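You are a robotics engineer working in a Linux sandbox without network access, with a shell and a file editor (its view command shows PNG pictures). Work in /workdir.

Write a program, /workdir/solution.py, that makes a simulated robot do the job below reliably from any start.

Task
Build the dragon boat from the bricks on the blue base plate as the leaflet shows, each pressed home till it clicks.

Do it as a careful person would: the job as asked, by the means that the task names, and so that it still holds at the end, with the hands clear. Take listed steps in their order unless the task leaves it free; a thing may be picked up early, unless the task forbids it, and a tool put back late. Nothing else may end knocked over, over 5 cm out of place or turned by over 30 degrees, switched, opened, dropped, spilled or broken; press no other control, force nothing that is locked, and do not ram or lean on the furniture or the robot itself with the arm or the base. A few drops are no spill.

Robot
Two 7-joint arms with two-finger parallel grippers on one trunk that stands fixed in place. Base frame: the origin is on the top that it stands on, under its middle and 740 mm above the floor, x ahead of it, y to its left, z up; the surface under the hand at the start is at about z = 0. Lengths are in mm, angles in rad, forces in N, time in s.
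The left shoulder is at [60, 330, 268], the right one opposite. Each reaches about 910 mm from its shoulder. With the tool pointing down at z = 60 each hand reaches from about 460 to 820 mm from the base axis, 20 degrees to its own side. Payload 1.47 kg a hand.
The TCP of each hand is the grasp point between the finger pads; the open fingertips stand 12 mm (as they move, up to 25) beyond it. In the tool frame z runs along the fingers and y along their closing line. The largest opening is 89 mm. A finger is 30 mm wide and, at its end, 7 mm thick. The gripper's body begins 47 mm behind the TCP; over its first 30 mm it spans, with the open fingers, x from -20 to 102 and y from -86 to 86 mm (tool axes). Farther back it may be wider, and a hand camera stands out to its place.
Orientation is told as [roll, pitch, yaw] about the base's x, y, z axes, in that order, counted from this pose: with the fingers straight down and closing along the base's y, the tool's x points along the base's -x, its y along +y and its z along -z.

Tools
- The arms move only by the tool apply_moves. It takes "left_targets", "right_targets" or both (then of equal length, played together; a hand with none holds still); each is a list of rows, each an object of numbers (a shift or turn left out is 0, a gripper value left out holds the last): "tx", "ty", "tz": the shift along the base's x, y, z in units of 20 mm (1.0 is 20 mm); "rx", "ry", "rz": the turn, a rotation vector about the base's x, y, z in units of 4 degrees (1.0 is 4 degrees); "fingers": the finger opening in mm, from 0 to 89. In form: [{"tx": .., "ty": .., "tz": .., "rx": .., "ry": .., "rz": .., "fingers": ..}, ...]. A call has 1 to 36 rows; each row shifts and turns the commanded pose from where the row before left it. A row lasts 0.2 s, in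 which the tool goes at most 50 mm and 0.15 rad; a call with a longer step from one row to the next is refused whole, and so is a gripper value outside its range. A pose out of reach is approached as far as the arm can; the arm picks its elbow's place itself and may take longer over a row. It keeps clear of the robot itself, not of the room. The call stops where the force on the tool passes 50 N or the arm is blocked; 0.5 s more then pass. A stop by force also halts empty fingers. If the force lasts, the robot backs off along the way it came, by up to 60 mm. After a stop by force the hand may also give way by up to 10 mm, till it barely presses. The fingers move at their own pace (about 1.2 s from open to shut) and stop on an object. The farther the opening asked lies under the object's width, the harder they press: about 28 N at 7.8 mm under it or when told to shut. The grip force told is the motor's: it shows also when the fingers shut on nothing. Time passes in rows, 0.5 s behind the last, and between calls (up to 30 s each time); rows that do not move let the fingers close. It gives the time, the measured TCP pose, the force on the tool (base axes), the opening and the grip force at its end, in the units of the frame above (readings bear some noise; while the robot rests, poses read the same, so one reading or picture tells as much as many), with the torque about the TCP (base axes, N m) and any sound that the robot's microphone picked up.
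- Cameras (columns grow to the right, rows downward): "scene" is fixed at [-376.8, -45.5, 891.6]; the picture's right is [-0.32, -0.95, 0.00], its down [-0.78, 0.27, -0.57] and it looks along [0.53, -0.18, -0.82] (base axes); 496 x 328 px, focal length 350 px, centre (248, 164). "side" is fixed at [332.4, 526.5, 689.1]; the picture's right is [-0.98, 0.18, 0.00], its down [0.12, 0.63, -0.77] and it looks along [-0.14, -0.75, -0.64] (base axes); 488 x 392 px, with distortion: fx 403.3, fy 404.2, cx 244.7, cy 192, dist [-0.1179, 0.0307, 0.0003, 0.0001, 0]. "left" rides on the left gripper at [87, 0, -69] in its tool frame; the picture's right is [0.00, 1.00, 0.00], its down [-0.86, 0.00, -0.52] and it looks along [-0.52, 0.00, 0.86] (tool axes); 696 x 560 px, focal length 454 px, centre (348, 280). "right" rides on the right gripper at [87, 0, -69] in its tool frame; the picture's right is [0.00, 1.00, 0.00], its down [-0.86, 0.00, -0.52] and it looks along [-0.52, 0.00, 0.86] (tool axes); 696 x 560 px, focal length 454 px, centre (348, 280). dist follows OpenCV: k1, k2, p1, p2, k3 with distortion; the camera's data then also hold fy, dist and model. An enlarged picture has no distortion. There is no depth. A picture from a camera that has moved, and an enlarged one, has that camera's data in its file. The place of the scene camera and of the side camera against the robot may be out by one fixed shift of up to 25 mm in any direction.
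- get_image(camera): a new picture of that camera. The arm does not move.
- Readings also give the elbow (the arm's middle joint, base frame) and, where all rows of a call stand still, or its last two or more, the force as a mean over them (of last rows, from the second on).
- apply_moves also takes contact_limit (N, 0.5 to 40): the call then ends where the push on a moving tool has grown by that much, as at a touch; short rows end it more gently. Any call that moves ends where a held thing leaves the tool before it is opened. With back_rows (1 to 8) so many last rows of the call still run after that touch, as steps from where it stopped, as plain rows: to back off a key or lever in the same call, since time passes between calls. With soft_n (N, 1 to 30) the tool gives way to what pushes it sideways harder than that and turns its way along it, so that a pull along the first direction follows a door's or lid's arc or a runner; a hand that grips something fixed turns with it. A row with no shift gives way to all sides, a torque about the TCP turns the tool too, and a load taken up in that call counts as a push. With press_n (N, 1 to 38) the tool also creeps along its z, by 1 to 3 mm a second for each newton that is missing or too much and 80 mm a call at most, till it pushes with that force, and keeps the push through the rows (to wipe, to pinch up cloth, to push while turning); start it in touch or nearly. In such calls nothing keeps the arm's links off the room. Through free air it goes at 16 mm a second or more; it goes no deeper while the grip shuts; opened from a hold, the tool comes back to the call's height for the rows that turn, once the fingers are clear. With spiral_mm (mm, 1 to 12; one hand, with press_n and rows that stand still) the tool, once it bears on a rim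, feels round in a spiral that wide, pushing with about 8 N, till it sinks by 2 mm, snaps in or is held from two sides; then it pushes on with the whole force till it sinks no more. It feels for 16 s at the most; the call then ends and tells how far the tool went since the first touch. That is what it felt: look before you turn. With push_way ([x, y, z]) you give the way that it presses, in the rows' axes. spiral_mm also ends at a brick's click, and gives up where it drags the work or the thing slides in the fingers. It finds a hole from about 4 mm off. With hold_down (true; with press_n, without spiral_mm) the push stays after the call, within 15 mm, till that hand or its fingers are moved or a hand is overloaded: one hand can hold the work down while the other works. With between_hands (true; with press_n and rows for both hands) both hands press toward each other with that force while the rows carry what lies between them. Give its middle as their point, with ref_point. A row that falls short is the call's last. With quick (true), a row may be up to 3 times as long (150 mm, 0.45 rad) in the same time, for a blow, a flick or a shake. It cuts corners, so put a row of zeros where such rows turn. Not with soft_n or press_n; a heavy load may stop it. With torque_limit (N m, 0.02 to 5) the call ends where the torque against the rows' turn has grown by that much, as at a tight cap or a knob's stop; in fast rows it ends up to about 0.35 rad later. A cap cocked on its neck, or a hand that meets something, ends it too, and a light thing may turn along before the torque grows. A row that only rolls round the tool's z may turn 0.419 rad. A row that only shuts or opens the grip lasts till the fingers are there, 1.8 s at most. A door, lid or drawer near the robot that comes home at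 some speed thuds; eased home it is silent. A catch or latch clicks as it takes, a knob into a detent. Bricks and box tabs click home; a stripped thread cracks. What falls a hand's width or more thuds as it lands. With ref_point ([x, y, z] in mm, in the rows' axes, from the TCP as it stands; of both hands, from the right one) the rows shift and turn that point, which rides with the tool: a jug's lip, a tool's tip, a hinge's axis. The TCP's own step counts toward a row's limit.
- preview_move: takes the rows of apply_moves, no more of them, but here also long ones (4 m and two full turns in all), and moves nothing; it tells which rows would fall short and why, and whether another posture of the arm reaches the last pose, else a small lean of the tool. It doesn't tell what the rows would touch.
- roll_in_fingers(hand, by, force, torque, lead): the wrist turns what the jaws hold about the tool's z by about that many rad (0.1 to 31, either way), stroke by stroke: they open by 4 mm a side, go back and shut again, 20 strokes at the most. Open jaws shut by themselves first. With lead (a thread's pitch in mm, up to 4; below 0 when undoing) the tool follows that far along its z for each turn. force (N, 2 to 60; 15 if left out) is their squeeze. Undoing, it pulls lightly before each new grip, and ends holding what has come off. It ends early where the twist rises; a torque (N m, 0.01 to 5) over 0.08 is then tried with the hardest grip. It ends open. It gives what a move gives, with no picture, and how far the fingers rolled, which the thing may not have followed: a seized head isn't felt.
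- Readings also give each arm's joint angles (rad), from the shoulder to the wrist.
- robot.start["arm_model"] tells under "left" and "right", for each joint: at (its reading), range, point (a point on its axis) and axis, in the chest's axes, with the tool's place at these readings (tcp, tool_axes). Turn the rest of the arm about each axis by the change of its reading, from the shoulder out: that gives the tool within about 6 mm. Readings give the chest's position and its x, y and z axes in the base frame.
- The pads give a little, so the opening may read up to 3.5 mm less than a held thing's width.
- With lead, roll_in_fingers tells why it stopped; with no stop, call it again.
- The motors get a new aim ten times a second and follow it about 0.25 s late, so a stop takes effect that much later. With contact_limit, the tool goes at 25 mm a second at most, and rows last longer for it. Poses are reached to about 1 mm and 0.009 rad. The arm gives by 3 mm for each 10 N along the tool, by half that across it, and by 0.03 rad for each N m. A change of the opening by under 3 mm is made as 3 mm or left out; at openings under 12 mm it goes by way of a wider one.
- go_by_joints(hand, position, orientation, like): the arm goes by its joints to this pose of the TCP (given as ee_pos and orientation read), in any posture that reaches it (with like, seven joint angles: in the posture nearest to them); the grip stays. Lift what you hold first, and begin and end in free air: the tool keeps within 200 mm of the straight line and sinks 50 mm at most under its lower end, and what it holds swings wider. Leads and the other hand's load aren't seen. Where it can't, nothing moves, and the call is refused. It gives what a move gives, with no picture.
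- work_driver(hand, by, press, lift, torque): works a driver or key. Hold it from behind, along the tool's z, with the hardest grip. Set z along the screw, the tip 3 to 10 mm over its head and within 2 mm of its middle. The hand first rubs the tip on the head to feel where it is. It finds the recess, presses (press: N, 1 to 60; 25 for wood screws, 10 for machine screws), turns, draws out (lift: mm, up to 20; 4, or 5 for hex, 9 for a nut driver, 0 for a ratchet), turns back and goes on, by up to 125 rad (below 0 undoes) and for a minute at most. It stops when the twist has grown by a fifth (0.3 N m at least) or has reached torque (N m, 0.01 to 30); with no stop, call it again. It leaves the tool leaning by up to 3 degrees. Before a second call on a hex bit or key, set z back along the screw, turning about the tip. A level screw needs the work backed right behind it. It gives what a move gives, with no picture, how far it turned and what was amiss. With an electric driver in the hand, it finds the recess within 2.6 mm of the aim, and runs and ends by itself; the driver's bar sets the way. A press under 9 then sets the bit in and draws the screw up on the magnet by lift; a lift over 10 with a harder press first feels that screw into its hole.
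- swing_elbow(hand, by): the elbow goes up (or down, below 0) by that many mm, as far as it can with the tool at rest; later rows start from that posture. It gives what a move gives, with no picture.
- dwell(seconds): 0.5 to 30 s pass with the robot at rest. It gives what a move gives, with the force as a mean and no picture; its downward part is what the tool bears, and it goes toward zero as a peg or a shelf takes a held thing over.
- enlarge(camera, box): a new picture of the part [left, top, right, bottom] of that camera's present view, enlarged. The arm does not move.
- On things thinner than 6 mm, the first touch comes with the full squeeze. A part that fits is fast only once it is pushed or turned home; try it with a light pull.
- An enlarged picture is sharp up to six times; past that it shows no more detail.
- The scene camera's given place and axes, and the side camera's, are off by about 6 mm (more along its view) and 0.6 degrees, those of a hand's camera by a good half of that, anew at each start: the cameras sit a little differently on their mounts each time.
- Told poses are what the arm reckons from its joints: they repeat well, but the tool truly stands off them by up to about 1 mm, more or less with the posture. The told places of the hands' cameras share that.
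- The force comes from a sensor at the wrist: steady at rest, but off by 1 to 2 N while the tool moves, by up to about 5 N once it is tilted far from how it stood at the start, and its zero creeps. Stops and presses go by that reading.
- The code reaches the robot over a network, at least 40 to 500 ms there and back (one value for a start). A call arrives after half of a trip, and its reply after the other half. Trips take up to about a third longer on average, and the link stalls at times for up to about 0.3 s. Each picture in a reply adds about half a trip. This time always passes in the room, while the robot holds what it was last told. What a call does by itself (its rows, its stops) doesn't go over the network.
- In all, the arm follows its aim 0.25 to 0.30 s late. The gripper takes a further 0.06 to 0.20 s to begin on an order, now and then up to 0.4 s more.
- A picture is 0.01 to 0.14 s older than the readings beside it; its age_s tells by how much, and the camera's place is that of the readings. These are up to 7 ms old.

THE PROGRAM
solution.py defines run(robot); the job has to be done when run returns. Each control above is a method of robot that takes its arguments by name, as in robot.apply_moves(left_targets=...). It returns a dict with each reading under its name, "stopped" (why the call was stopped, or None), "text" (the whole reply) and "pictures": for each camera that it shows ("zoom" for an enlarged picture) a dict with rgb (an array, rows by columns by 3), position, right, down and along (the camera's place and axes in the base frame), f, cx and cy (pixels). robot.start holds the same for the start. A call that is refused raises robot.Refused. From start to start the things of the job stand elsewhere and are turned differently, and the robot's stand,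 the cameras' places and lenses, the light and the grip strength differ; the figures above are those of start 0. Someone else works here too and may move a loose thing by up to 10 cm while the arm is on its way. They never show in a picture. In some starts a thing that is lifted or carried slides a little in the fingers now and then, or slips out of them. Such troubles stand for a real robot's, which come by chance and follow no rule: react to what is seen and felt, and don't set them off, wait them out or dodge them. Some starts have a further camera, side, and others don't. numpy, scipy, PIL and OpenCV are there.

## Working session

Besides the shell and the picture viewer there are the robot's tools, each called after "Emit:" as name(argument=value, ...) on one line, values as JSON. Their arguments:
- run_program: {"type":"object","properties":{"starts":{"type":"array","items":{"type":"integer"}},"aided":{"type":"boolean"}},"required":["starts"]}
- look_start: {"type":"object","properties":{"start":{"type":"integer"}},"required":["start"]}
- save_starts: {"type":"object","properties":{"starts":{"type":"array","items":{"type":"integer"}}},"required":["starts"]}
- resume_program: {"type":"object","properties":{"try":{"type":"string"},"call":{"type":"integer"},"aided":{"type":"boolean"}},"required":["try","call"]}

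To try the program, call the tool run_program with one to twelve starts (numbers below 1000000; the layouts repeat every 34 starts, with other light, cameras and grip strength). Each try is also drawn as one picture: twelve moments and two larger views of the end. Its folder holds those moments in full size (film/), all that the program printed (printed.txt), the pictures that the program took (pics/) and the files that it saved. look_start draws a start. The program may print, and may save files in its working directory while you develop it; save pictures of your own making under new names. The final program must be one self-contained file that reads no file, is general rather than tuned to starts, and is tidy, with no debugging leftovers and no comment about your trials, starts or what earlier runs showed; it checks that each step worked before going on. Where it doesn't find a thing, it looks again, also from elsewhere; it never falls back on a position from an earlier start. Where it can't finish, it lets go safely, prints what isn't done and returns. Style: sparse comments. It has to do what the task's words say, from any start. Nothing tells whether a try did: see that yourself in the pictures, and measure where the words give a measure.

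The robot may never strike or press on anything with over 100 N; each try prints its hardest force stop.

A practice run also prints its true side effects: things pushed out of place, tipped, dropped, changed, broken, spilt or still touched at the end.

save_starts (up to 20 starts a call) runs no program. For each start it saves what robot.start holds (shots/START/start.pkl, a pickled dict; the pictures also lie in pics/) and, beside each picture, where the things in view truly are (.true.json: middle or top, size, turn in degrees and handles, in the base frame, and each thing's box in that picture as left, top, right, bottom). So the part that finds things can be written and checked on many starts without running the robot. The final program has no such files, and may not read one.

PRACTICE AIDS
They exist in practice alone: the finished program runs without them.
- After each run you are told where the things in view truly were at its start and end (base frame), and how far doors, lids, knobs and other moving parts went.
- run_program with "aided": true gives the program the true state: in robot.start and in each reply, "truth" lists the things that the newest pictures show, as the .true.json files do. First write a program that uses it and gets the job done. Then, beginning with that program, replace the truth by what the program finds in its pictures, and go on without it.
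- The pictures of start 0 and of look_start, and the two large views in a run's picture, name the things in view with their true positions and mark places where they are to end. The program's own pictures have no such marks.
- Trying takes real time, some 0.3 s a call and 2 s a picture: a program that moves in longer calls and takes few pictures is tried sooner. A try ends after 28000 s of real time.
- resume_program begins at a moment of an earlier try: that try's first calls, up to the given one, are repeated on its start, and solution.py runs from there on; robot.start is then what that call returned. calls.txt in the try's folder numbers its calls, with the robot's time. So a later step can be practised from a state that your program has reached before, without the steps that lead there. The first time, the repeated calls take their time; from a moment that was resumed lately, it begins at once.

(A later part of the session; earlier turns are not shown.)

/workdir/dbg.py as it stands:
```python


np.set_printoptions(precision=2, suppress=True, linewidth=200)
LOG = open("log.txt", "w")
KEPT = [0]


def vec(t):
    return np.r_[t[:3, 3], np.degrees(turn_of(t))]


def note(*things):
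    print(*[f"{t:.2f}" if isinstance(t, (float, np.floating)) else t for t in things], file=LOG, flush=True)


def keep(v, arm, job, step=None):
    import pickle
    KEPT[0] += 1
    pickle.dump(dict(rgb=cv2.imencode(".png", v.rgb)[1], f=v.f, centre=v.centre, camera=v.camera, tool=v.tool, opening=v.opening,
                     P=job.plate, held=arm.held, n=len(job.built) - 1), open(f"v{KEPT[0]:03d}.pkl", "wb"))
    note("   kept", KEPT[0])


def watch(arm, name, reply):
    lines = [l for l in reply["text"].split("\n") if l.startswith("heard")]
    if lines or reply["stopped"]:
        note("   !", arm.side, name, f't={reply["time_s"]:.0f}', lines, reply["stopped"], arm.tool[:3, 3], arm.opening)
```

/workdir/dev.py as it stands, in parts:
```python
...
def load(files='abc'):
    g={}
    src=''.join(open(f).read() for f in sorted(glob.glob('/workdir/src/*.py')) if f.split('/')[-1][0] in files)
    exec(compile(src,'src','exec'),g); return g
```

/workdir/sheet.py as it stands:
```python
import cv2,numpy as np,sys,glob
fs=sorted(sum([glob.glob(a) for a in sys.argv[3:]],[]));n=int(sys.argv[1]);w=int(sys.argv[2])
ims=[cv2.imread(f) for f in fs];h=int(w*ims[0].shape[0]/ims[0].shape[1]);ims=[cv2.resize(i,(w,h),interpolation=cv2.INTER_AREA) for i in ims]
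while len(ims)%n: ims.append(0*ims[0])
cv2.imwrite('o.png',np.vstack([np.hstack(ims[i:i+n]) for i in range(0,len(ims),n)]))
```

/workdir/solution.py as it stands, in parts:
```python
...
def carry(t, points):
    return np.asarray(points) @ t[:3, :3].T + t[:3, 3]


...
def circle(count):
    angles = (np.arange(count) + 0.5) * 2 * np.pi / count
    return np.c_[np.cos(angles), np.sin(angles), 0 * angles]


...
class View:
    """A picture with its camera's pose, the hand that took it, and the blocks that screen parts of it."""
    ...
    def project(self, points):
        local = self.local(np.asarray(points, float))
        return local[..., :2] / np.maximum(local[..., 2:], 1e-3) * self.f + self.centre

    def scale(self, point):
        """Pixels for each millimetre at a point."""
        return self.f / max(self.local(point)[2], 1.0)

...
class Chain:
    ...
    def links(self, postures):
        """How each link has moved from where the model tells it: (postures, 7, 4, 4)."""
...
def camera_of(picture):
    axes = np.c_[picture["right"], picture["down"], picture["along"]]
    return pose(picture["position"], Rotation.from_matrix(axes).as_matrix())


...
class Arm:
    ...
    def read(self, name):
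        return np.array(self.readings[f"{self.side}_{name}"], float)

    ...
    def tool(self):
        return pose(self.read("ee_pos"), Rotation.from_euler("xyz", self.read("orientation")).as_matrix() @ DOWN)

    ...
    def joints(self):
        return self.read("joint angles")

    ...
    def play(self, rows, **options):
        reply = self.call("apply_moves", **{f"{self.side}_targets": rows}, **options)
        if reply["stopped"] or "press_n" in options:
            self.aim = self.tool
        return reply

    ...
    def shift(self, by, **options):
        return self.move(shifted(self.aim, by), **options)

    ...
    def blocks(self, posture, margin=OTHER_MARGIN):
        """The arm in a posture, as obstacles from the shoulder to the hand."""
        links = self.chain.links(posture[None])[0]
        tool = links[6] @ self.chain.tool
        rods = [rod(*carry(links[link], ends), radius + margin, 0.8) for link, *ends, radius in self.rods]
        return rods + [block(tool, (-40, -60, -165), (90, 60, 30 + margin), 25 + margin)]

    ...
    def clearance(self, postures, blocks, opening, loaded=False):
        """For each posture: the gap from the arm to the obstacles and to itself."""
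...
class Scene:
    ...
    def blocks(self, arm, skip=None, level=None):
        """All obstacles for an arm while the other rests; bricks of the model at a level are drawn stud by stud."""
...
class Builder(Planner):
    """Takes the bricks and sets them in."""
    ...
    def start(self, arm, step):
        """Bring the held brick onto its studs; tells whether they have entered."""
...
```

Emit:
run_program(starts=[0,2,3], aided=true)

```text
start 0: the program crashed; ended at 59 s after 41 calls; force stops 0; side effects: none; picture: runs/026_start0/film.png
truly, at the start (base frame, mm): blue base plate middle [191.0, -188.0, 5.0], turned -140.0 degrees; red two-by-four brick middle [182.0, 132.0, 12.0], turned -43.0 degrees; red two-by-four brick middle [-23.0, -139.0, 12.0], turned -8.0 degrees; red two-by-three brick middle [359.0, -477.0, 12.0], turned 87.0 degrees; red two-by-three brick middle [89.0, -116.0, 12.0], turned -87.0 degrees; yellow round brick middle [323.0, -36.0, 12.0], turned -100.0 degrees; brown one-by-six brick middle [445.0, -173.0, 12.0], turned 40.0 degrees; brown one-by-six brick middle [-78.0, 83.0, 12.0], turned 128.0 degrees; green two-by-two sloped brick middle [463.0, -324.0, 12.0], turned 103.0 degrees; green two-by-two brick middle [355.0, -208.0, 12.0], turned 53.0 degrees; green two-by-three brick middle [305.0, -339.0, 12.0], turned 27.0 degrees; orange two-by-two sloped brick middle [416.0, -388.0, 12.0], turned -55.0 degrees; white round brick middle [148.0, -43.0, 12.0], turned -70.0 degrees; white round brick middle [38.0, 74.0, 12.0], turned -65.0 degrees; leaflet middle [448.0, 83.0, 133.0], turned -47.0 degrees
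truly, at the end (base frame, mm): blue base plate middle [191.0, -188.0, 5.0], turned -140.0 degrees; red two-by-four brick middle [182.0, 132.0, 12.0], turned -43.0 degrees; red two-by-four brick middle [-23.0, -139.0, 12.0], turned -8.0 degrees; red two-by-three brick middle [359.0, -477.0, 12.0], turned 87.0 degrees; red two-by-three brick middle [89.0, -116.0, 12.0], turned -87.0 degrees; yellow round brick middle [323.0, -36.0, 12.0], turned -100.0 degrees; brown one-by-six brick middle [445.0, -173.0, 12.0], turned 40.0 degrees; brown one-by-six brick middle [-78.0, 83.0, 12.0], turned 128.0 degrees; green two-by-two sloped brick middle [463.0, -324.0, 12.0], turned 103.0 degrees; green two-by-two brick middle [355.0, -208.0, 12.0], turned 53.0 degrees; green two-by-three brick middle [305.0, -339.0, 12.0], turned 27.0 degrees; orange two-by-two sloped brick middle [416.0, -388.0, 12.0], turned -55.0 degrees; white round brick middle [148.0, -43.0, 12.0], turned -70.0 degrees; white round brick middle [38.0, 74.0, 12.0], turned -65.0 degrees
Traceback (most recent call last):
  File "solution.py", line 1531, in run
    steps=model_steps();J.search(steps);J.choose_heading(steps)
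                        ~~~~~~~~^^^^^^^
  File "solution.py", line 1505, in search
    arm=self.look_out(cells,w,self.arms)
  File "solution.py", line 1015, in look_out
    self.travel(*best[1:])
    ~~~~~~~~~~~^^^^^^^^^^^
  File "solution.py", line 980, in travel
    arm.travel(posture, self.blocks(arm))
    ~~~~~~~~~~^^^^^^^^^^^^^^^^^^^^^^^^^^^
  File "solution.py", line 764, in travel
    reply = self.call("go_by_joints", hand=self.side, position=tool[:3, 3].tolist(),
  File "solution.py", line 607, in call
    raise Blocked(f"the robot refused a move: {refusal}") from None
<run_path>.Blocked: the robot refused a move: it found no way there; nothing moved

start 2: the program crashed; ended at 89 s after 77 calls; force stops 0; side effects: none; picture: runs/026_start2/film.png
truly, at the start (base frame, mm): blue base plate middle [327.0, -247.0, 5.0], turned -131.0 degrees; red two-by-four brick middle [203.0, -17.0, 12.0], turned 180.0 degrees; red two-by-four brick middle [-16.0, 176.0, 12.0], turned 127.0 degrees; red two-by-three brick middle [665.0, -440.0, 12.0], turned 38.0 degrees; red two-by-three brick middle [-44.0, -171.0, 12.0], turned -53.0 degrees; yellow round brick middle [517.0, -631.0, 12.0], turned 75.0 degrees; brown one-by-six brick middle [299.0, -59.0, 12.0], turned 136.0 degrees; brown one-by-six brick middle [246.0, -134.0, 12.0], turned 17.0 degrees; green two-by-two sloped brick middle [512.0, -492.0, 12.0], turned -24.0 degrees; green two-by-two brick middle [486.0, -202.0, 12.0], turned 131.0 degrees; green two-by-three brick middle [528.0, -338.0, 12.0], turned 115.0 degrees; orange two-by-two sloped brick middle [384.0, -340.0, 12.0], turned 63.0 degrees; white round brick middle [33.0, -102.0, 12.0], turned -141.0 degrees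; white round brick middle [159.0, -286.0, 12.0], turned 83.0 degrees; leaflet middle [511.0, -8.0, 133.0], turned -50.0 degrees
truly, at the end (base frame, mm): blue base plate middle [329.0, -250.0, 5.0], turned -131.0 degrees; red two-by-four brick middle [308.0, -274.0, 18.0], turned 49.0 degrees; red two-by-four brick middle [-16.0, 176.0, 12.0], turned 127.0 degrees; red two-by-three brick middle [665.0, -440.0, 12.0], turned 38.0 degrees; red two-by-three brick middle [-44.0, -171.0, 12.0], turned -53.0 degrees; yellow round brick middle [517.0, -631.0, 12.0], turned 75.0 degrees; brown one-by-six brick middle [299.0, -59.0, 12.0], turned 136.0 degrees; brown one-by-six brick middle [246.0, -134.0, 12.0], turned 17.0 degrees; green two-by-two sloped brick middle [512.0, -492.0, 12.0], turned -24.0 degrees; green two-by-two brick middle [486.0, -202.0, 12.0], turned 131.0 degrees; green two-by-three brick middle [528.0, -338.0, 12.0], turned 115.0 degrees; orange two-by-two sloped brick middle [384.0, -340.0, 12.0], turned 63.0 degrees; white round brick middle [33.0, -102.0, 12.0], turned -141.0 degrees; white round brick middle [159.0, -286.0, 12.0], turned 83.0 degrees; leaflet middle [511.0, -8.0, 133.0], turned -50.0 degrees
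red two-by-four: the hand did not get there
red two-by-four: the arm was stopped on its way: stopped (left hand): the arm was blocked (upper arm on the other arm); the commanded pose is now the measured one
Traceback (most recent call last):
  File "solution.py", line 1437, in do_step
    self.place(holder or self.fetch(step), step)
                         ~~~~~~~~~~^^^^^^
  File "solution.py", line 1243, in fetch
    self.take(plan)
    ~~~~~~~~~^^^^^^
  File "solution.py", line 1189, in take
    self.travel(arm, plan.posture)
    ~~~~~~~~~~~^^^^^^^^^^^^^^^^^^^
  File "solution.py", line 980, in travel
    arm.travel(posture, self.blocks(arm))
    ~~~~~~~~~~^^^^^^^^^^^^^^^^^^^^^^^^^^^
  File "solution.py", line 768, in travel
    raise Blocked(f"the arm was stopped on its way: {reply['stopped']}")
<run_path>.Blocked: the arm was stopped on its way: stopped (left hand): the arm was blocked (upper arm on the other arm); the commanded pose is now the measured one

During handling of the above exception, another exception occurred:

Traceback (most recent call last):
  File "solution.py", line 1533, in run
    for k in range(len(steps)): J.do_step(steps,k)
                                ~~~~~~~~~^^^^^^^^^
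  File "solution.py", line 1445, in do_step
    self.back_off(self.goal[0])
    ~~~~~~~~~~~~~^^^^^^^^^^^^^^
  File "solution.py", line 1427, in back_off
    arm.move(lifted, lifted @ pose(-Z * (45 if arm.load is not None else 70)))
    ~~~~~~~~^^^^^^^^^^^^^^^^^^^^^^^^^^^^^^^^^^^^^^^^^^^^^^^^^^^^^^^^^^^^^^^^^^
  File "solution.py", line 638, in move
    raise Blocked("the hand did not get there")
<run_path>.Blocked: the hand did not get there

start 3: the program crashed; ended at 696 s after 573 calls; force stops 0; side effects: boat is still touched; picture: runs/026_start3/film.png
truly, at the start (base frame, mm): blue base plate middle [248.0, -290.0, 5.0], turned 179.0 degrees; red two-by-four brick middle [340.0, -124.0, 12.0], turned 153.0 degrees; red two-by-four brick middle [345.0, -61.0, 12.0], turned -5.0 degrees; red two-by-three brick middle [249.0, -430.0, 12.0], turned -28.0 degrees; red two-by-three brick middle [382.0, 195.0, 12.0], turned -137.0 degrees; yellow round brick middle [74.0, -455.0, 12.0], turned -110.0 degrees; brown one-by-six brick middle [156.0, -658.0, 12.0], turned -125.0 degrees; brown one-by-six brick middle [212.0, 181.0, 12.0], turned -13.0 degrees; green two-by-two sloped brick middle [516.0, -604.0, 12.0], turned -58.0 degrees; green two-by-two brick middle [340.0, -506.0, 12.0], turned 105.0 degrees; green two-by-three brick middle [262.0, -650.0, 12.0], turned -91.0 degrees; orange two-by-two sloped brick middle [393.0, -234.0, 12.0], turned 87.0 degrees; white round brick middle [179.0, -108.0, 12.0], turned 71.0 degrees; white round brick middle [255.0, -38.0, 12.0], turned -61.0 degrees; leaflet middle [558.0, -260.0, 133.0], turned -89.0 degrees
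truly, at the end (base frame, mm): blue base plate middle [294.0, -329.0, 491.0], turned -179.0 degrees; red two-by-four brick middle [260.0, -330.0, 481.0], turned -179.0 degrees; red two-by-four brick middle [310.0, -329.0, 521.0], turned -179.0 degrees; red two-by-three brick middle [317.0, -329.0, 551.0], turned 1.0 degrees; red two-by-three brick middle [217.0, -331.0, 471.0], turned -179.0 degrees; yellow round brick middle [273.0, -330.0, 516.0], turned 0.0 degrees; brown one-by-six brick middle [156.0, -658.0, 12.0], turned -125.0 degrees; brown one-by-six brick middle [212.0, 181.0, 12.0], turned -13.0 degrees; green two-by-two sloped brick middle [516.0, -604.0, 12.0], turned -58.0 degrees; green two-by-two brick middle [340.0, -506.0, 12.0], turned 105.0 degrees; green two-by-three brick middle [262.0, -650.0, 12.0], turned -91.0 degrees; orange two-by-two sloped brick middle [393.0, -234.0, 12.0], turned 87.0 degrees; white round brick middle [179.0, -108.0, 12.0], turned 71.0 degrees; white round brick middle [255.0, -38.0, 12.0], turned -61.0 degrees
red two-by-four: the brick would not go onto its studs
red two-by-four: the hand did not get there
red two-by-four: the hand did not get there
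red two-by-four: the hand did not get there
red two-by-three: the hand did not get there
red two-by-three: the hand did not get there
yellow round: the model is not where it was
Traceback (most recent call last):
  File "solution.py", line 1533, in run
    for k in range(len(steps)): J.do_step(steps,k)
                                ~~~~~~~~~^^^^^^^^^
  File "solution.py", line 1434, in do_step
    self.search(steps[len(self.built) - 1:])
    ~~~~~~~~~~~^^^^^^^^^^^^^^^^^^^^^^^^^^^^^
  File "solution.py", line 1520, in search
    if t.get('tilt',0)>10 or c[2]>14: raise SystemError('tipped')
                                      ^^^^^^^^^^^^^^^^^^^^^^^^^^^
SystemError: tipped
```

```bash
cd /workdir && for s in 0 2; do echo "== $s"; grep -v -e kept -e ^load runs/026_start$s/log.txt | cut -c1-260; done; echo == 3; grep -v -e kept -e ^load runs/026_start3/log.txt | cut -c1-200 | head -75
```

```text
== 0
cal True [-0.82  0.61 -3.82  0.01 -0.12 -0.44]
cal True [ 1.65 -2.85  2.37  0.02 -0.02 -0.13]
leaf [ 0.71 -0.3  -0.01  1.35 -0.01  1.54  0.  ]
leaf [ 0.72 -0.3  -0.01  1.35 -0.01  1.55  0.01]
lookout right [ 0.53  0.1  -0.2   1.    0.02  1.89 -0.02] 445
== 2
cal True [ 0.79 -1.59  2.3   0.02  0.02 -0.  ]
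cal True [ 1.14 -1.3  -3.34 -0.01  0.07  0.24]
leaf [ 0.71 -0.3  -0.01  1.35 -0.01  1.54  0.  ]
leaf [ 0.72 -0.3  -0.01  1.35 -0.01  1.54  0.  ]
lookout right [ 0.52  0.1  -0.2   1.    0.02  1.89 -0.01] 455
heading [29.35 28.87]
STEP red two-by-four left 1.66 [  0.     0.    31.57   0.   180.     0.  ]
brick [-0.08 -1.49 -0.33 -0.05  0.04 -0.11] 0.90
grip 31.60 28.3
model [ 0.71 -0.66  0.43 -0.09  0.01  0.42] 0.97
  error [-0.4  -0.53 27.35  0.11  0.2  -0.24] 0.85
  error [ 0.34 -0.23  5.98 -0.21  0.08 -0.21] 0.85
touch 3.40 drift [-0.24 -0.33 -0.  ]
  error [-0.02  0.02  3.5  -0.22  0.12  0.04] 0.87
STARTED at 0
press 20.60 [-1.5  5.4 19.4] 1 -3.40
   ! left apply_moves t=70 ['heard: click'] None [ 308.6 -275.7   37.5] 31.60
press 25 [-2.6  7.  25.1] 0 -3.70
TROUBLE the hand did not get there
STEP red two-by-four right 3.94 [  9.5    0.    31.57   0.   180.     0.  ]
   ! right go_by_joints t=87 [] stopped (left hand): the arm was blocked (upper arm on the other arm); the commanded pose is now the measured one [94.3 94.7 92.6] 88.80
TROUBLE the arm was stopped on its way: stopped (left hand): the arm was blocked (upper arm on the other arm); the commanded pose is now the measured one
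== 3
cal True [ 2.94  1.49 -2.36 -0.03  0.01  0.03]
cal True [ 2.1   1.22  6.23 -0.    0.03 -0.06]
leaf [ 0.71 -0.3  -0.    1.35 -0.01  1.54  0.  ]
leaf [ 0.71 -0.3  -0.01  1.35 -0.01  1.54  0.  ]
lookout right [-1.04  0.1  -0.01  1.    0.    1.89  0.  ] 503
lookout left [0.69 0.1  0.01 0.99 0.   1.89 0.01] 148
heading [149.25  44.38]
STEP red two-by-four left 4.30 [  14.38   -0.     33.46 -179.1     0.     17.97]
brick [ 0.94  1.02 -0.51 -0.01  0.02  0.04] 0.86
grip 31.70 27.9
model [-1.16 -1.01  0.09  0.02 -0.16 -0.19] 0.99
  error [ 0.76 -0.63 27.33 -0.02  0.15 -0.02] 0.91
  error [-0.06 -1.59  5.86 -0.03  0.18  0.02] 0.89
touch 2.00 drift [ 0.09 -0.19 -0.  ]
  error [ 0.16 -1.66  4.09  0.26 -0.11  0.01] 0.87
touch 2.60 drift [ 0.2  -0.29 -0.  ]
  error [ 0.43 -1.89  4.07  0.6   0.05  0.01] 0.88
  error [ 0.05 -0.94  5.43 -0.9  -0.68 -0.06] 0.89
touch 3.50 drift [ 0.09 -0.26 -0.  ]
  error [-0.02 -1.06  4.3  -0.37 -0.18 -0.14] 0.88
  error [-0.21 -0.82  5.15  0.43  0.16 -0.08] 0.89
touch 2.90 drift [ 0.37 -0.31 -0.  ]
  error [ 0.17 -1.15  4.49  0.1  -0.98 -0.1 ] 0.89
  error [-0.19 -1.11  5.62  0.27 -1.07 -0.12] 0.88
touch 2.90 drift [ 0.03 -0.09 -0.  ]
  error [ 0.17 -1.01  4.21  0.7  -0.63 -0.1 ] 0.88
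  error [ 0.34 -0.95  5.7   0.46 -1.48 -0.09] 0.89
touch 2.20 drift [ 0.1  -0.38 -0.  ]
  error [ 0.48 -1.67  4.53 -0.46 -0.67 -0.14] 0.88
  error [-0.17 -1.15  7.34 -0.75 -0.4  -0.12] 0.89
touch 1.80 drift [ 0.09  0.04 -0.  ]
  error [ 0.2  -0.93  4.15  0.45 -0.41 -0.05] 0.89
  error [ 0.18 -1.35  6.45 -1.35 -0.48 -0.07] 0.89
touch 2.60 drift [ 0.32 -0.4  -0.  ]
  error [ 0.17 -2.06  4.59  0.16  1.18 -0.05] 0.90
  error [-0.05 -1.14  7.04 -0.18 -0.05 -0.08] 0.88
touch 1.80 drift [ 0.01 -0.12 -0.  ]
  error [ 0.27 -1.13  4.11  0.52 -0.24 -0.07] 0.88
  error [-0.48 -1.03  7.37 -0.12 -0.02 -0.13] 0.87
touch 2.40 drift [ 0.18 -0.37 -0.  ]
  error [ 0.24 -1.24  4.7   0.23 -1.44 -0.15] 0.89
  error [-0.03 -1.1   8.39  0.37 -0.96 -0.11] 0.88
touch 1.30 drift [ 0.1  -0.59 -0.  ]
  error [-0.12 -1.27  4.14 -0.12 -0.06 -0.14] 0.88
  error [ 0.12 -1.01  7.97  0.83 -0.66 -0.14] 0.88
touch 0.10 drift [ 0.08  0.13 -0.  ]
  error [ 0.26 -0.64  4.52  1.02 -0.01 -0.12] 0.89
   ! left apply_moves t=241 [] stopped in row 6 (left hand): the force on the tool changed by as much as was asked; the commanded pose now lies on the row's line, as far along as the tool got [360.3  
TROUBLE the brick would not go onto its studs
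STEP red two-by-four left 4.25 [  14.38   -0.     33.46 -179.1     0.     17.97]
brick [ 0.65 -0.84 -0.38 -0.    0.   -0.08] 0.84
grip 31.70 28.2
model [ 0.1   0.02 -0.34  0.02  0.06  0.01] 0.99
  error [ 0.44 -1.17 25.55 -0.01 -0.06  0.19] 0.91
  error [ 0.23 -0.91  5.84 -0.04 -0.1   0.15] 0.87
touch 4.20 drift [ 0.13 -0.27 -0.  ]
  error [ 0.31 -1.39  4.12 -0.06  0.05  0.16] 0.87
touch 1.90 drift [ 0.31 -0.04 -0.  ]
  error [-0.17 -0.02  3.69 -0.67 -0.97 -0.12] 0.88
STARTED at 1
press 20.60 [-0.9  5.2 20.4] 1 -3.30
   ! left apply_moves t=285 ['heard: click'] None [ 229.8 -293.9   39.9] 31.70
press 25 [-2.   7.6 25. ] 0 -4.00
TROUBLE the hand did not get there
STEP red two-by-four left 2.42 [  9.5   -0.    31.57 180.    -0.     0.  ]
brick [-0.11  0.26 -0.48  0.08  0.02 -0.29] 0.83
grip 31.70 27.4
model [ 0.69 -2.44 -0.52 -0.02  0.02 -0.34] 0.99
  error [ 0.67 -0.8  26.92  0.02  0.03  0.17] 0.87
  error [ 1.75 -1.6   6.38  0.03 -0.04  0.21] 0.88
  error [-0.06 -0.91  5.67  0.26  0.67 -0.34] 0.87
touch 2.30 drift [ 0.1 -0.1 -0. ]
  error [ 0.29 -1.27  4.1   0.13 -0.04  0.18] 0.87
  error [ 0.14 -1.19  6.98  0.11 -0.    0.18] 0.86
touch 3.00 drift [ 0.13 -0.48 -0.  ]
```

```bash
cd /workdir && tail -22 runs/026_start2/calls.txt | tr '\n' ';'; echo; tail -5 runs/026_start0/calls.txt | tr '\n' ';'; echo; sed -n 45,75p runs/026_start3/calls.txt | tr '\n' ';'; ls runs/026_start2/film | tr '\n' ' '; python sheet.py 2 600 'runs/026_start2/film/1[12]*' 'runs/026_start2/film/end*'
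```

```text
56 60.5 s get_image;57 60.6 s get_image;58 61.7 s apply_moves;59 61.8 s enlarge;60 63.7 s apply_moves;61 63.8 s enlarge;62 64.7 s apply_moves;63 65.4 s apply_moves;64 66.6 s apply_moves;65 66.7 s enlarge;66 68.6 s apply_moves;67 70.3 s apply_moves;68 72.1 s apply_moves;69 73.5 s apply_moves;70 75.0 s apply_moves;71 76.9 s go_by_joints;72 79.6 s go_by_joints;73 81.5 s go_by_joints;74 83.1 s go_by_joints;75 85.4 s go_by_joints;76 86.8 s go_by_joints;77 88.9 s apply_moves;
36 51.4 s enlarge;37 52.0 s enlarge;38 52.6 s enlarge;39 55.9 s go_by_joints;40 58.2 s go_by_joints;
45 62.2 s go_by_joints;46 64.0 s apply_moves;47 64.4 s get_image;48 64.9 s enlarge;49 66.6 s apply_moves;50 68.8 s apply_moves;51 70.7 s apply_moves;52 72.3 s apply_moves;53 72.7 s enlarge;54 74.9 s go_by_joints;55 75.2 s enlarge;56 75.7 s get_image;57 76.2 s get_image;58 78.1 s apply_moves;59 78.4 s enlarge;60 81.5 s apply_moves;61 81.9 s enlarge;62 83.2 s apply_moves;63 84.3 s apply_moves;64 85.4 s apply_moves;65 86.5 s apply_moves;66 88.0 s apply_moves;67 88.3 s enlarge;68 89.7 s apply_moves;69 90.7 s apply_moves;70 91.8 s apply_moves;71 92.9 s apply_moves;72 93.9 s apply_moves;73 95.4 s apply_moves;74 95.7 s enlarge;75 97.0 s apply_moves;00_0s.png 01_6s.png 02_17s.png 03_23s.png 04_34s.png 05_39s.png 06_50s.png 07_56s.png 08_69s.png 09_75s.png 10_87s.png 11_89s.png 
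```

View /workdir/o.png

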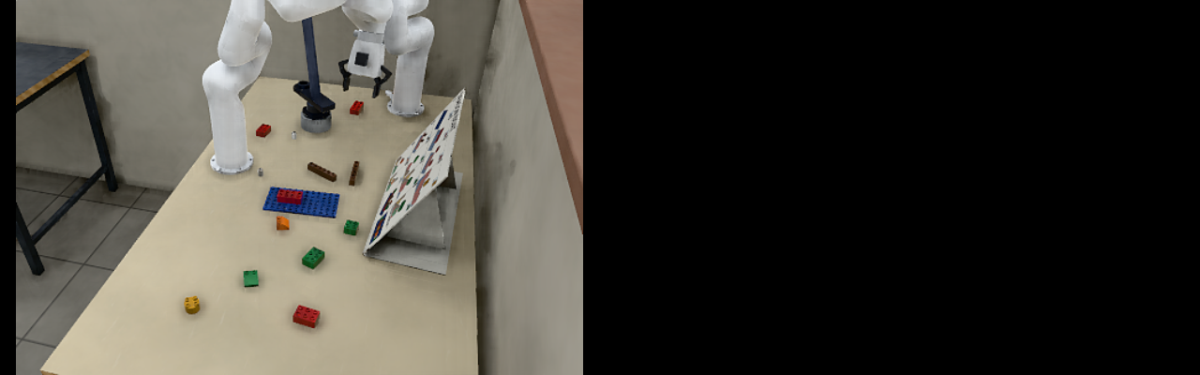

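```bash
cd /workdir && cat > xw.py <<'E'
import pickle
def wake(robot,start):
    now=robot.start;st=pickle.load(open(f'/workdir/shots/{start%34}/start.pkl','rb'))
    class W:
        def __getattr__(s,k): return getattr(robot,k)
    w=W();w.start=st;J=Builder(w)
    J.arms[0].readings.update({k:v for k,v in now.items() if k!='pictures'})
    for b in J.arms: b.aim=b.tool
    return J
E
cat > e11.py <<'E'
def run(robot):
    t=robot.start['time_s'];print(t,robot.start['text'][-600:] if t>86 else '')
    J=wake(robot,0);L,R=J.arms;note(L.joints,R.joints,L.tool[:3,3],R.tool[:3,3])
    if 86<t<88:
        note('gap',R.clearance(R.joints[None],L.blocks(L.joints,0),89),L.clearance(L.joints[None],R.blocks(R.joints,0),89))
    elif 69<t<71:
        for k in range(3):
            L.play([{},{}]);note(L.tool[:3,3],L.read('ft_force'))
        for k in range(6):
            L.play([{'tz':0.05},{}]);note(L.tool[:3,3],L.read('ft_force'))
    elif 80<t<83:
        L.shift(Z*8);p=L.tool[:3,3].copy();note(p)
        for d in [Y]*8+[-Y]*12+[Y]*4+[X]*6+[-X]*6+[Z]*6+[-Z]*6:
            L.shift(d*0.4);note(L.aim[:3,3]-p,L.tool[:3,3]-p)
E
cat src/*.py dbg.py xw.py e11.py > solution.py
```

```text
(no output)
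```

Emit:
resume_program(try="026_start2", call=76)

```text
start 2: the program ran to its end; ended at 87 s after 0 calls; force stops 0; side effects: none; picture: runs/027_start2/film.png
truly, at the start (base frame, mm): blue base plate middle [327.0, -247.0, 5.0], turned -131.0 degrees; red two-by-four brick middle [203.0, -17.0, 12.0], turned 180.0 degrees; red two-by-four brick middle [-16.0, 176.0, 12.0], turned 127.0 degrees; red two-by-three brick middle [665.0, -440.0, 12.0], turned 38.0 degrees; red two-by-three brick middle [-44.0, -171.0, 12.0], turned -53.0 degrees; yellow round brick middle [517.0, -631.0, 12.0], turned 75.0 degrees; brown one-by-six brick middle [299.0, -59.0, 12.0], turned 136.0 degrees; brown one-by-six brick middle [246.0, -134.0, 12.0], turned 17.0 degrees; green two-by-two sloped brick middle [512.0, -492.0, 12.0], turned -24.0 degrees; green two-by-two brick middle [486.0, -202.0, 12.0], turned 131.0 degrees; green two-by-three brick middle [528.0, -338.0, 12.0], turned 115.0 degrees; orange two-by-two sloped brick middle [384.0, -340.0, 12.0], turned 63.0 degrees; white round brick middle [33.0, -102.0, 12.0], turned -141.0 degrees; white round brick middle [159.0, -286.0, 12.0], turned 83.0 degrees; leaflet middle [511.0, -8.0, 133.0], turned -50.0 degrees
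truly, at the end (base frame, mm): blue base plate middle [329.0, -250.0, 5.0], turned -131.0 degrees; red two-by-four brick middle [308.0, -274.0, 18.0], turned 49.0 degrees; red two-by-four brick middle [-16.0, 176.0, 12.0], turned 127.0 degrees; red two-by-three brick middle [665.0, -440.0, 12.0], turned 38.0 degrees; red two-by-three brick middle [-44.0, -171.0, 12.0], turned -53.0 degrees; yellow round brick middle [517.0, -631.0, 12.0], turned 75.0 degrees; brown one-by-six brick middle [299.0, -59.0, 12.0], turned 136.0 degrees; brown one-by-six brick middle [246.0, -134.0, 12.0], turned 17.0 degrees; green two-by-two sloped brick middle [512.0, -492.0, 12.0], turned -24.0 degrees; green two-by-two brick middle [486.0, -202.0, 12.0], turned 131.0 degrees; green two-by-three brick middle [528.0, -338.0, 12.0], turned 115.0 degrees; orange two-by-two sloped brick middle [384.0, -340.0, 12.0], turned 63.0 degrees; white round brick middle [33.0, -102.0, 12.0], turned -141.0 degrees; white round brick middle [159.0, -286.0, 12.0], turned 83.0 degrees; leaflet middle [511.0, -8.0, 133.0], turned -50.0 degrees
86.8  328.9, 565.9]
right_ee_pos: [94.2, 94.6, 92.6]
right_orientation: [-0.012, -0.287, -1.012]
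right_ft_force: [-0.4, -0.3, 0.1]
right_ft_torque: [0.06, -0.03, 0.03]
right_opening: 88.8
right_gripper_force: 0.0
right_joint angles: [1.065, 0.264, 0.513, 2.136, -0.307, 1.051, -0.356]
right_elbow: [96.3, -212.1, 539.0]
the left upper arm leant on something, up to 40 N
chest position: [-0.2, 0.0, 268.0]
chest axes: [[1.0, 0.0001, 0.0], [-0.0001, 1.0, 0.0], [0.0, 0.0, 1.0]]
stops so far: 1
stopped (left hand): the arm was blocked (upper arm on the other arm); the commanded pose is now the measured one
```

Emit:
resume_program(try="026_start2", call=67)

```text
start 2: the program ran to its end; ended at 79 s after 9 calls; force stops 0; side effects: boat is still touched; picture: runs/028_start2/film.png
truly, at the start (base frame, mm): blue base plate middle [327.0, -247.0, 5.0], turned -131.0 degrees; red two-by-four brick middle [203.0, -17.0, 12.0], turned 180.0 degrees; red two-by-four brick middle [-16.0, 176.0, 12.0], turned 127.0 degrees; red two-by-three brick middle [665.0, -440.0, 12.0], turned 38.0 degrees; red two-by-three brick middle [-44.0, -171.0, 12.0], turned -53.0 degrees; yellow round brick middle [517.0, -631.0, 12.0], turned 75.0 degrees; brown one-by-six brick middle [299.0, -59.0, 12.0], turned 136.0 degrees; brown one-by-six brick middle [246.0, -134.0, 12.0], turned 17.0 degrees; green two-by-two sloped brick middle [512.0, -492.0, 12.0], turned -24.0 degrees; green two-by-two brick middle [486.0, -202.0, 12.0], turned 131.0 degrees; green two-by-three brick middle [528.0, -338.0, 12.0], turned 115.0 degrees; orange two-by-two sloped brick middle [384.0, -340.0, 12.0], turned 63.0 degrees; white round brick middle [33.0, -102.0, 12.0], turned -141.0 degrees; white round brick middle [159.0, -286.0, 12.0], turned 83.0 degrees; leaflet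 middle [511.0, -8.0, 133.0], turned -50.0 degrees
truly, at the end (base frame, mm): blue base plate middle [330.0, -253.0, 5.0], turned -131.0 degrees; red two-by-four brick middle [309.0, -277.0, 18.0], turned 49.0 degrees; red two-by-four brick middle [-16.0, 176.0, 12.0], turned 127.0 degrees; red two-by-three brick middle [665.0, -440.0, 12.0], turned 38.0 degrees; red two-by-three brick middle [-44.0, -171.0, 12.0], turned -53.0 degrees; yellow round brick middle [517.0, -631.0, 12.0], turned 75.0 degrees; brown one-by-six brick middle [299.0, -59.0, 12.0], turned 136.0 degrees; brown one-by-six brick middle [246.0, -134.0, 12.0], turned 17.0 degrees; green two-by-two sloped brick middle [512.0, -492.0, 12.0], turned -24.0 degrees; green two-by-two brick middle [486.0, -202.0, 12.0], turned 131.0 degrees; green two-by-three brick middle [528.0, -338.0, 12.0], turned 115.0 degrees; orange two-by-two sloped brick middle [384.0, -340.0, 12.0], turned 63.0 degrees; white round brick middle [33.0, -102.0, 12.0], turned -141.0 degrees; white round brick middle [159.0, -286.0, 12.0], turned 83.0 degrees; leaflet middle [511.0, -8.0, 133.0], turned -50.0 degrees
70.3
```

Emit:
resume_program(try="026_start3", call=61)

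```text
start 3: the program ran to its end; ended at 135 s after 49 calls; force stops 0; side effects: boat is still touched; picture: runs/029_start3/film.png
truly, at the start (base frame, mm): blue base plate middle [248.0, -290.0, 5.0], turned 179.0 degrees; red two-by-four brick middle [340.0, -124.0, 12.0], turned 153.0 degrees; red two-by-four brick middle [345.0, -61.0, 12.0], turned -5.0 degrees; red two-by-three brick middle [249.0, -430.0, 12.0], turned -28.0 degrees; red two-by-three brick middle [382.0, 195.0, 12.0], turned -137.0 degrees; yellow round brick middle [74.0, -455.0, 12.0], turned -110.0 degrees; brown one-by-six brick middle [156.0, -658.0, 12.0], turned -125.0 degrees; brown one-by-six brick middle [212.0, 181.0, 12.0], turned -13.0 degrees; green two-by-two sloped brick middle [516.0, -604.0, 12.0], turned -58.0 degrees; green two-by-two brick middle [340.0, -506.0, 12.0], turned 105.0 degrees; green two-by-three brick middle [262.0, -650.0, 12.0], turned -91.0 degrees; orange two-by-two sloped brick middle [393.0, -234.0, 12.0], turned 87.0 degrees; white round brick middle [179.0, -108.0, 12.0], turned 71.0 degrees; white round brick middle [255.0, -38.0, 12.0], turned -61.0 degrees; leaflet middle [558.0, -260.0, 133.0], turned -89.0 degrees
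truly, at the end (base frame, mm): blue base plate middle [248.0, -290.0, 5.0], turned 179.0 degrees; red two-by-four brick middle [216.0, -291.0, 32.0], turned 179.0 degrees; red two-by-four brick middle [345.0, -61.0, 12.0], turned -5.0 degrees; red two-by-three brick middle [249.0, -430.0, 12.0], turned -28.0 degrees; red two-by-three brick middle [382.0, 195.0, 12.0], turned -137.0 degrees; yellow round brick middle [74.0, -455.0, 12.0], turned -110.0 degrees; brown one-by-six brick middle [156.0, -658.0, 12.0], turned -125.0 degrees; brown one-by-six brick middle [212.0, 181.0, 12.0], turned -13.0 degrees; green two-by-two sloped brick middle [516.0, -604.0, 12.0], turned -58.0 degrees; green two-by-two brick middle [340.0, -506.0, 12.0], turned 105.0 degrees; green two-by-three brick middle [262.0, -650.0, 12.0], turned -91.0 degrees; orange two-by-two sloped brick middle [393.0, -234.0, 12.0], turned 87.0 degrees; white round brick middle [179.0, -108.0, 12.0], turned 71.0 degrees; white round brick middle [255.0, -38.0, 12.0], turned -61.0 degrees; leaflet middle [558.0, -260.0, 133.0], turned -89.0 degrees
81.9
```

```bash
cd /workdir && cat runs/027*/log.txt runs/028*/log.txt; cat runs/029*/log.txt | tr -s ' ' | paste - - -
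```

```text
[-0.18 -0.2  -0.01  0.91 -0.01  2.    0.01] [ 1.06  0.26  0.51  2.14 -0.31  1.05 -0.36] [383.  394.1 686.3] [94.2 94.6 92.6]
gap [60.] [33.85]
[ 1.19  0.84 -0.01  1.36 -0.    0.92 -1.1 ] [-0.19 -0.2  -0.01  0.9  -0.01  2.    0.01] [ 308.4 -275.4   37.5] [ 382.1 -394.9  686.6]
[ 308.4 -275.4   37.5] [-2.2  6.9 24.8]
[ 308.4 -275.5   37.5] [-2.6  6.7 24.7]
[ 308.5 -275.6   37.5] [-2.2  6.2 24.3]
[ 308.8 -276.9   37.5] [-1.   3.  22.3]
[ 308.8 -276.9   37.5] [-0.5  2.1 20.7]
[ 308.8 -276.9   37.5] [ 0.1  1.1 19.1]
[ 308.8 -276.9   37.5] [ 0.6 -0.7 17.2]
[ 308.8 -276.9   37.4] [ 0.5 -0.6 16.4]
[ 308.8 -276.9   37.4] [ 0.9 -1.4 14.4]
[ 0.95 0.91 0.43 1.3 -0.17 1.06 1.32] [-0.22 -0.2 0.02 0.89 0.01 2. -0.01] [ 229.2 -291.4 46.4] [ 382.3 -394.5 686.9]	[ 229. -290.9 54.6]	[ 0.2 -0.1 -0.2] [ 0.1 -0.2 0. ]
[ 0.2 0.3 -0.2] [0.9 0.3 0. ]	[ 0.2 0.7 -0.2] [0.5 1.2 0. ]	[ 0.2 1.1 -0.2] [0.6 1.1 0.1]
[ 0.2 1.5 -0.2] [0.6 1.1 0.1]	[ 0.2 1.9 -0.2] [ 0.7 2.5 -0.2]	[ 0.2 2.3 -0.2] [0.7 2.3 0. ]
[ 0.2 2.7 -0.2] [0.7 2.3 0. ]	[ 0.2 2.3 -0.2] [0.7 2.3 0. ]	[ 0.2 1.9 -0.2] [0.7 2.3 0. ]
[ 0.2 1.5 -0.2] [0.7 2.3 0. ]	[ 0.2 1.1 -0.2] [0.6 0.9 0.1]	[ 0.2 0.7 -0.2] [ 0.5 1.1 -0.1]
[ 0.2 0.3 -0.2] [ 0.5 1.1 -0.1]	[ 0.2 -0.1 -0.2] [1.1 0.1 0.7]	[ 0.2 -0.5 -0.2] [1.1 0.2 0.6]
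[ 0.2 -0.9 -0.2] [ 0.4 -1.4 0.6]	[ 0.2 -1.3 -0.2] [ 0.5 -1.5 0.7]	[ 0.2 -1.7 -0.2] [ 0.5 -1.5 0.7]
[ 0.2 -2.1 -0.2] [ 0.5 -1.5 0.7]	[ 0.2 -1.7 -0.2] [ 0.5 -1.5 0.7]	[ 0.2 -1.3 -0.2] [ 0.5 -1.5 0.7]
[ 0.2 -0.9 -0.2] [ 0.5 -1.5 0.7]	[ 0.2 -0.5 -0.2] [ 0.8 -0.1 0.8]	[ 0.6 -0.5 -0.2] [0.8 0. 0.7]
[ 1. -0.5 -0.2] [0.8 0. 0.7]	[ 1.4 -0.5 -0.2] [ 2. -0.1 0.1]	[ 1.8 -0.5 -0.2] [ 2.1 -0.1 0.3]
[ 2.2 -0.5 -0.2] [ 2.1 -0.1 0.3]	[ 2.6 -0.5 -0.2] [3.1 0.2 0.4]	[ 2.2 -0.5 -0.2] [ 1.9 -0.3 0.6]
[ 1.8 -0.5 -0.2] [ 2.1 -0.2 0.6]	[ 1.4 -0.5 -0.2] [ 2. -0.2 0.6]	[ 1. -0.5 -0.2] [ 1.2 -0.8 0.6]
[ 0.6 -0.5 -0.2] [ 1.2 -0.8 0.6]	[ 0.2 -0.5 -0.2] [0.7 0.1 0.3]	[ 0.2 -0.5 0.2] [0.6 0.1 0.3]
[ 0.2 -0.5 0.6] [0.9 0.1 1.5]	[ 0.2 -0.5 1. ] [0.9 0. 1.4]	[ 0.2 -0.5 1.4] [0.9 0. 1.4]
[ 0.2 -0.5 1.8] [0.6 0.3 2.3]	[ 0.2 -0.5 2.2] [0.6 0.3 2.2]	[ 0.2 -0.5 1.8] [0.6 0.3 2.2]
[ 0.2 -0.5 1.4] [0.6 0.3 2.2]	[ 0.2 -0.5 1. ] [0.7 0.1 1.1]	[ 0.2 -0.5 0.6] [0.7 0.1 1.2]
[ 0.2 -0.5 0.2] [0.7 0.1 1.2]	[ 0.2 -0.5 -0.2] [0.7 0.2 0. ]	
```

```bash
cd /workdir && cat > e11.py <<'E'
def run(robot):
    t=robot.start['time_s']
    J=wake(robot,2);L,R=J.arms
    ims=[]
    for cam in ('scene','side'):
        try: p=robot.enlarge(camera=cam,box=[0,0,*robot.get_image(camera=cam)['pictures'][cam]['rgb'].shape[1::-1]])['pictures']['zoom']
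        except Exception as e: note(e);continue
        v=View(p,camera_of(p),np.eye(4),0);im=p['rgb'][...,::-1].copy()
        for a in J.arms:
            l=a.chain.links(a.joints[None])[0]
            for link,s,e,r in a.rods:
                for c in carry(l[link],[s,e]): cv2.circle(im,tuple(v.project(c).astype(int).tolist()),int(r*v.scale(c)),(0,0,255),1)
                note(a.side,link,carry(l[link],[s,e]).round().ravel(),r) if cam=='scene' else 0
        cv2.imwrite(cam+'_o.png',im)
E
cat src/*.py dbg.py xw.py e11.py > solution.py
```

```text
(no output)
```

Emit:
resume_program(try="026_start2", call=76)

```text
start 2: the program ran to its end; ended at 87 s after 4 calls; force stops 0; side effects: none; picture: runs/030_start2/film.png
truly, at the start (base frame, mm): blue base plate middle [327.0, -247.0, 5.0], turned -131.0 degrees; red two-by-four brick middle [203.0, -17.0, 12.0], turned 180.0 degrees; red two-by-four brick middle [-16.0, 176.0, 12.0], turned 127.0 degrees; red two-by-three brick middle [665.0, -440.0, 12.0], turned 38.0 degrees; red two-by-three brick middle [-44.0, -171.0, 12.0], turned -53.0 degrees; yellow round brick middle [517.0, -631.0, 12.0], turned 75.0 degrees; brown one-by-six brick middle [299.0, -59.0, 12.0], turned 136.0 degrees; brown one-by-six brick middle [246.0, -134.0, 12.0], turned 17.0 degrees; green two-by-two sloped brick middle [512.0, -492.0, 12.0], turned -24.0 degrees; green two-by-two brick middle [486.0, -202.0, 12.0], turned 131.0 degrees; green two-by-three brick middle [528.0, -338.0, 12.0], turned 115.0 degrees; orange two-by-two sloped brick middle [384.0, -340.0, 12.0], turned 63.0 degrees; white round brick middle [33.0, -102.0, 12.0], turned -141.0 degrees; white round brick middle [159.0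, -286.0, 12.0], turned 83.0 degrees; leaflet middle [511.0, -8.0, 133.0], turned -50.0 degrees
truly, at the end (base frame, mm): blue base plate middle [329.0, -250.0, 5.0], turned -131.0 degrees; red two-by-four brick middle [308.0, -274.0, 18.0], turned 49.0 degrees; red two-by-four brick middle [-16.0, 176.0, 12.0], turned 127.0 degrees; red two-by-three brick middle [665.0, -440.0, 12.0], turned 38.0 degrees; red two-by-three brick middle [-44.0, -171.0, 12.0], turned -53.0 degrees; yellow round brick middle [517.0, -631.0, 12.0], turned 75.0 degrees; brown one-by-six brick middle [299.0, -59.0, 12.0], turned 136.0 degrees; brown one-by-six brick middle [246.0, -134.0, 12.0], turned 17.0 degrees; green two-by-two sloped brick middle [512.0, -492.0, 12.0], turned -24.0 degrees; green two-by-two brick middle [486.0, -202.0, 12.0], turned 131.0 degrees; green two-by-three brick middle [528.0, -338.0, 12.0], turned 115.0 degrees; orange two-by-two sloped brick middle [384.0, -340.0, 12.0], turned 63.0 degrees; white round brick middle [33.0, -102.0, 12.0], turned -141.0 degrees; white round brick middle [159.0, -286.0, 12.0], turned 83.0 degrees; leaflet middle [511.0, -8.0, 133.0], turned -50.0 degrees
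```

```bash
cd /workdir && cat runs/030*/log.txt | tr -s ' '; python sheet.py 2 800 'runs/030*/*_o.png'
```

```text
left 1 [ 60. 330. 268. 45. 414. 268.] 50
left 1 [ 45. 414. 268. 14. 398. 426.] 50
left 2 [ 28. 324. 426. 2. 319. 555.] 48
left 2 [ 52. 329. 566. 63. 270. 566.] 52
left 3 [ 63. 270. 566. 47. 282. 669.] 48
left 4 [ 51. 329. 684. 142. 347. 793.] 48
left 4 [142. 347. 793. 205. 395. 877.] 48
left 5 [217. 336. 877. 279. 374. 909.] 46
left 5 [279. 374. 909. 320. 382. 822.] 43
right 1 [ 60. -330. 268. -14. -289. 268.] 50
right 1 [ -14. -289. 268. 16. -255. 423.] 50
right 2 [ 81. -291. 423. 99. -260. 550.] 48
right 2 [ 99. -209. 537. 158. -210. 529.] 52
right 3 [ 158. -210. 529. 146. -105. 532.] 48
right 4 [100. -91. 523. 88. 6. 419.] 48
right 4 [ 88. 6. 419. 45. 74. 336.] 48
right 5 [103. 85. 340. 66. 153. 322.] 46
right 5 [ 66. 153. 322. 76. 134. 227.] 43
```

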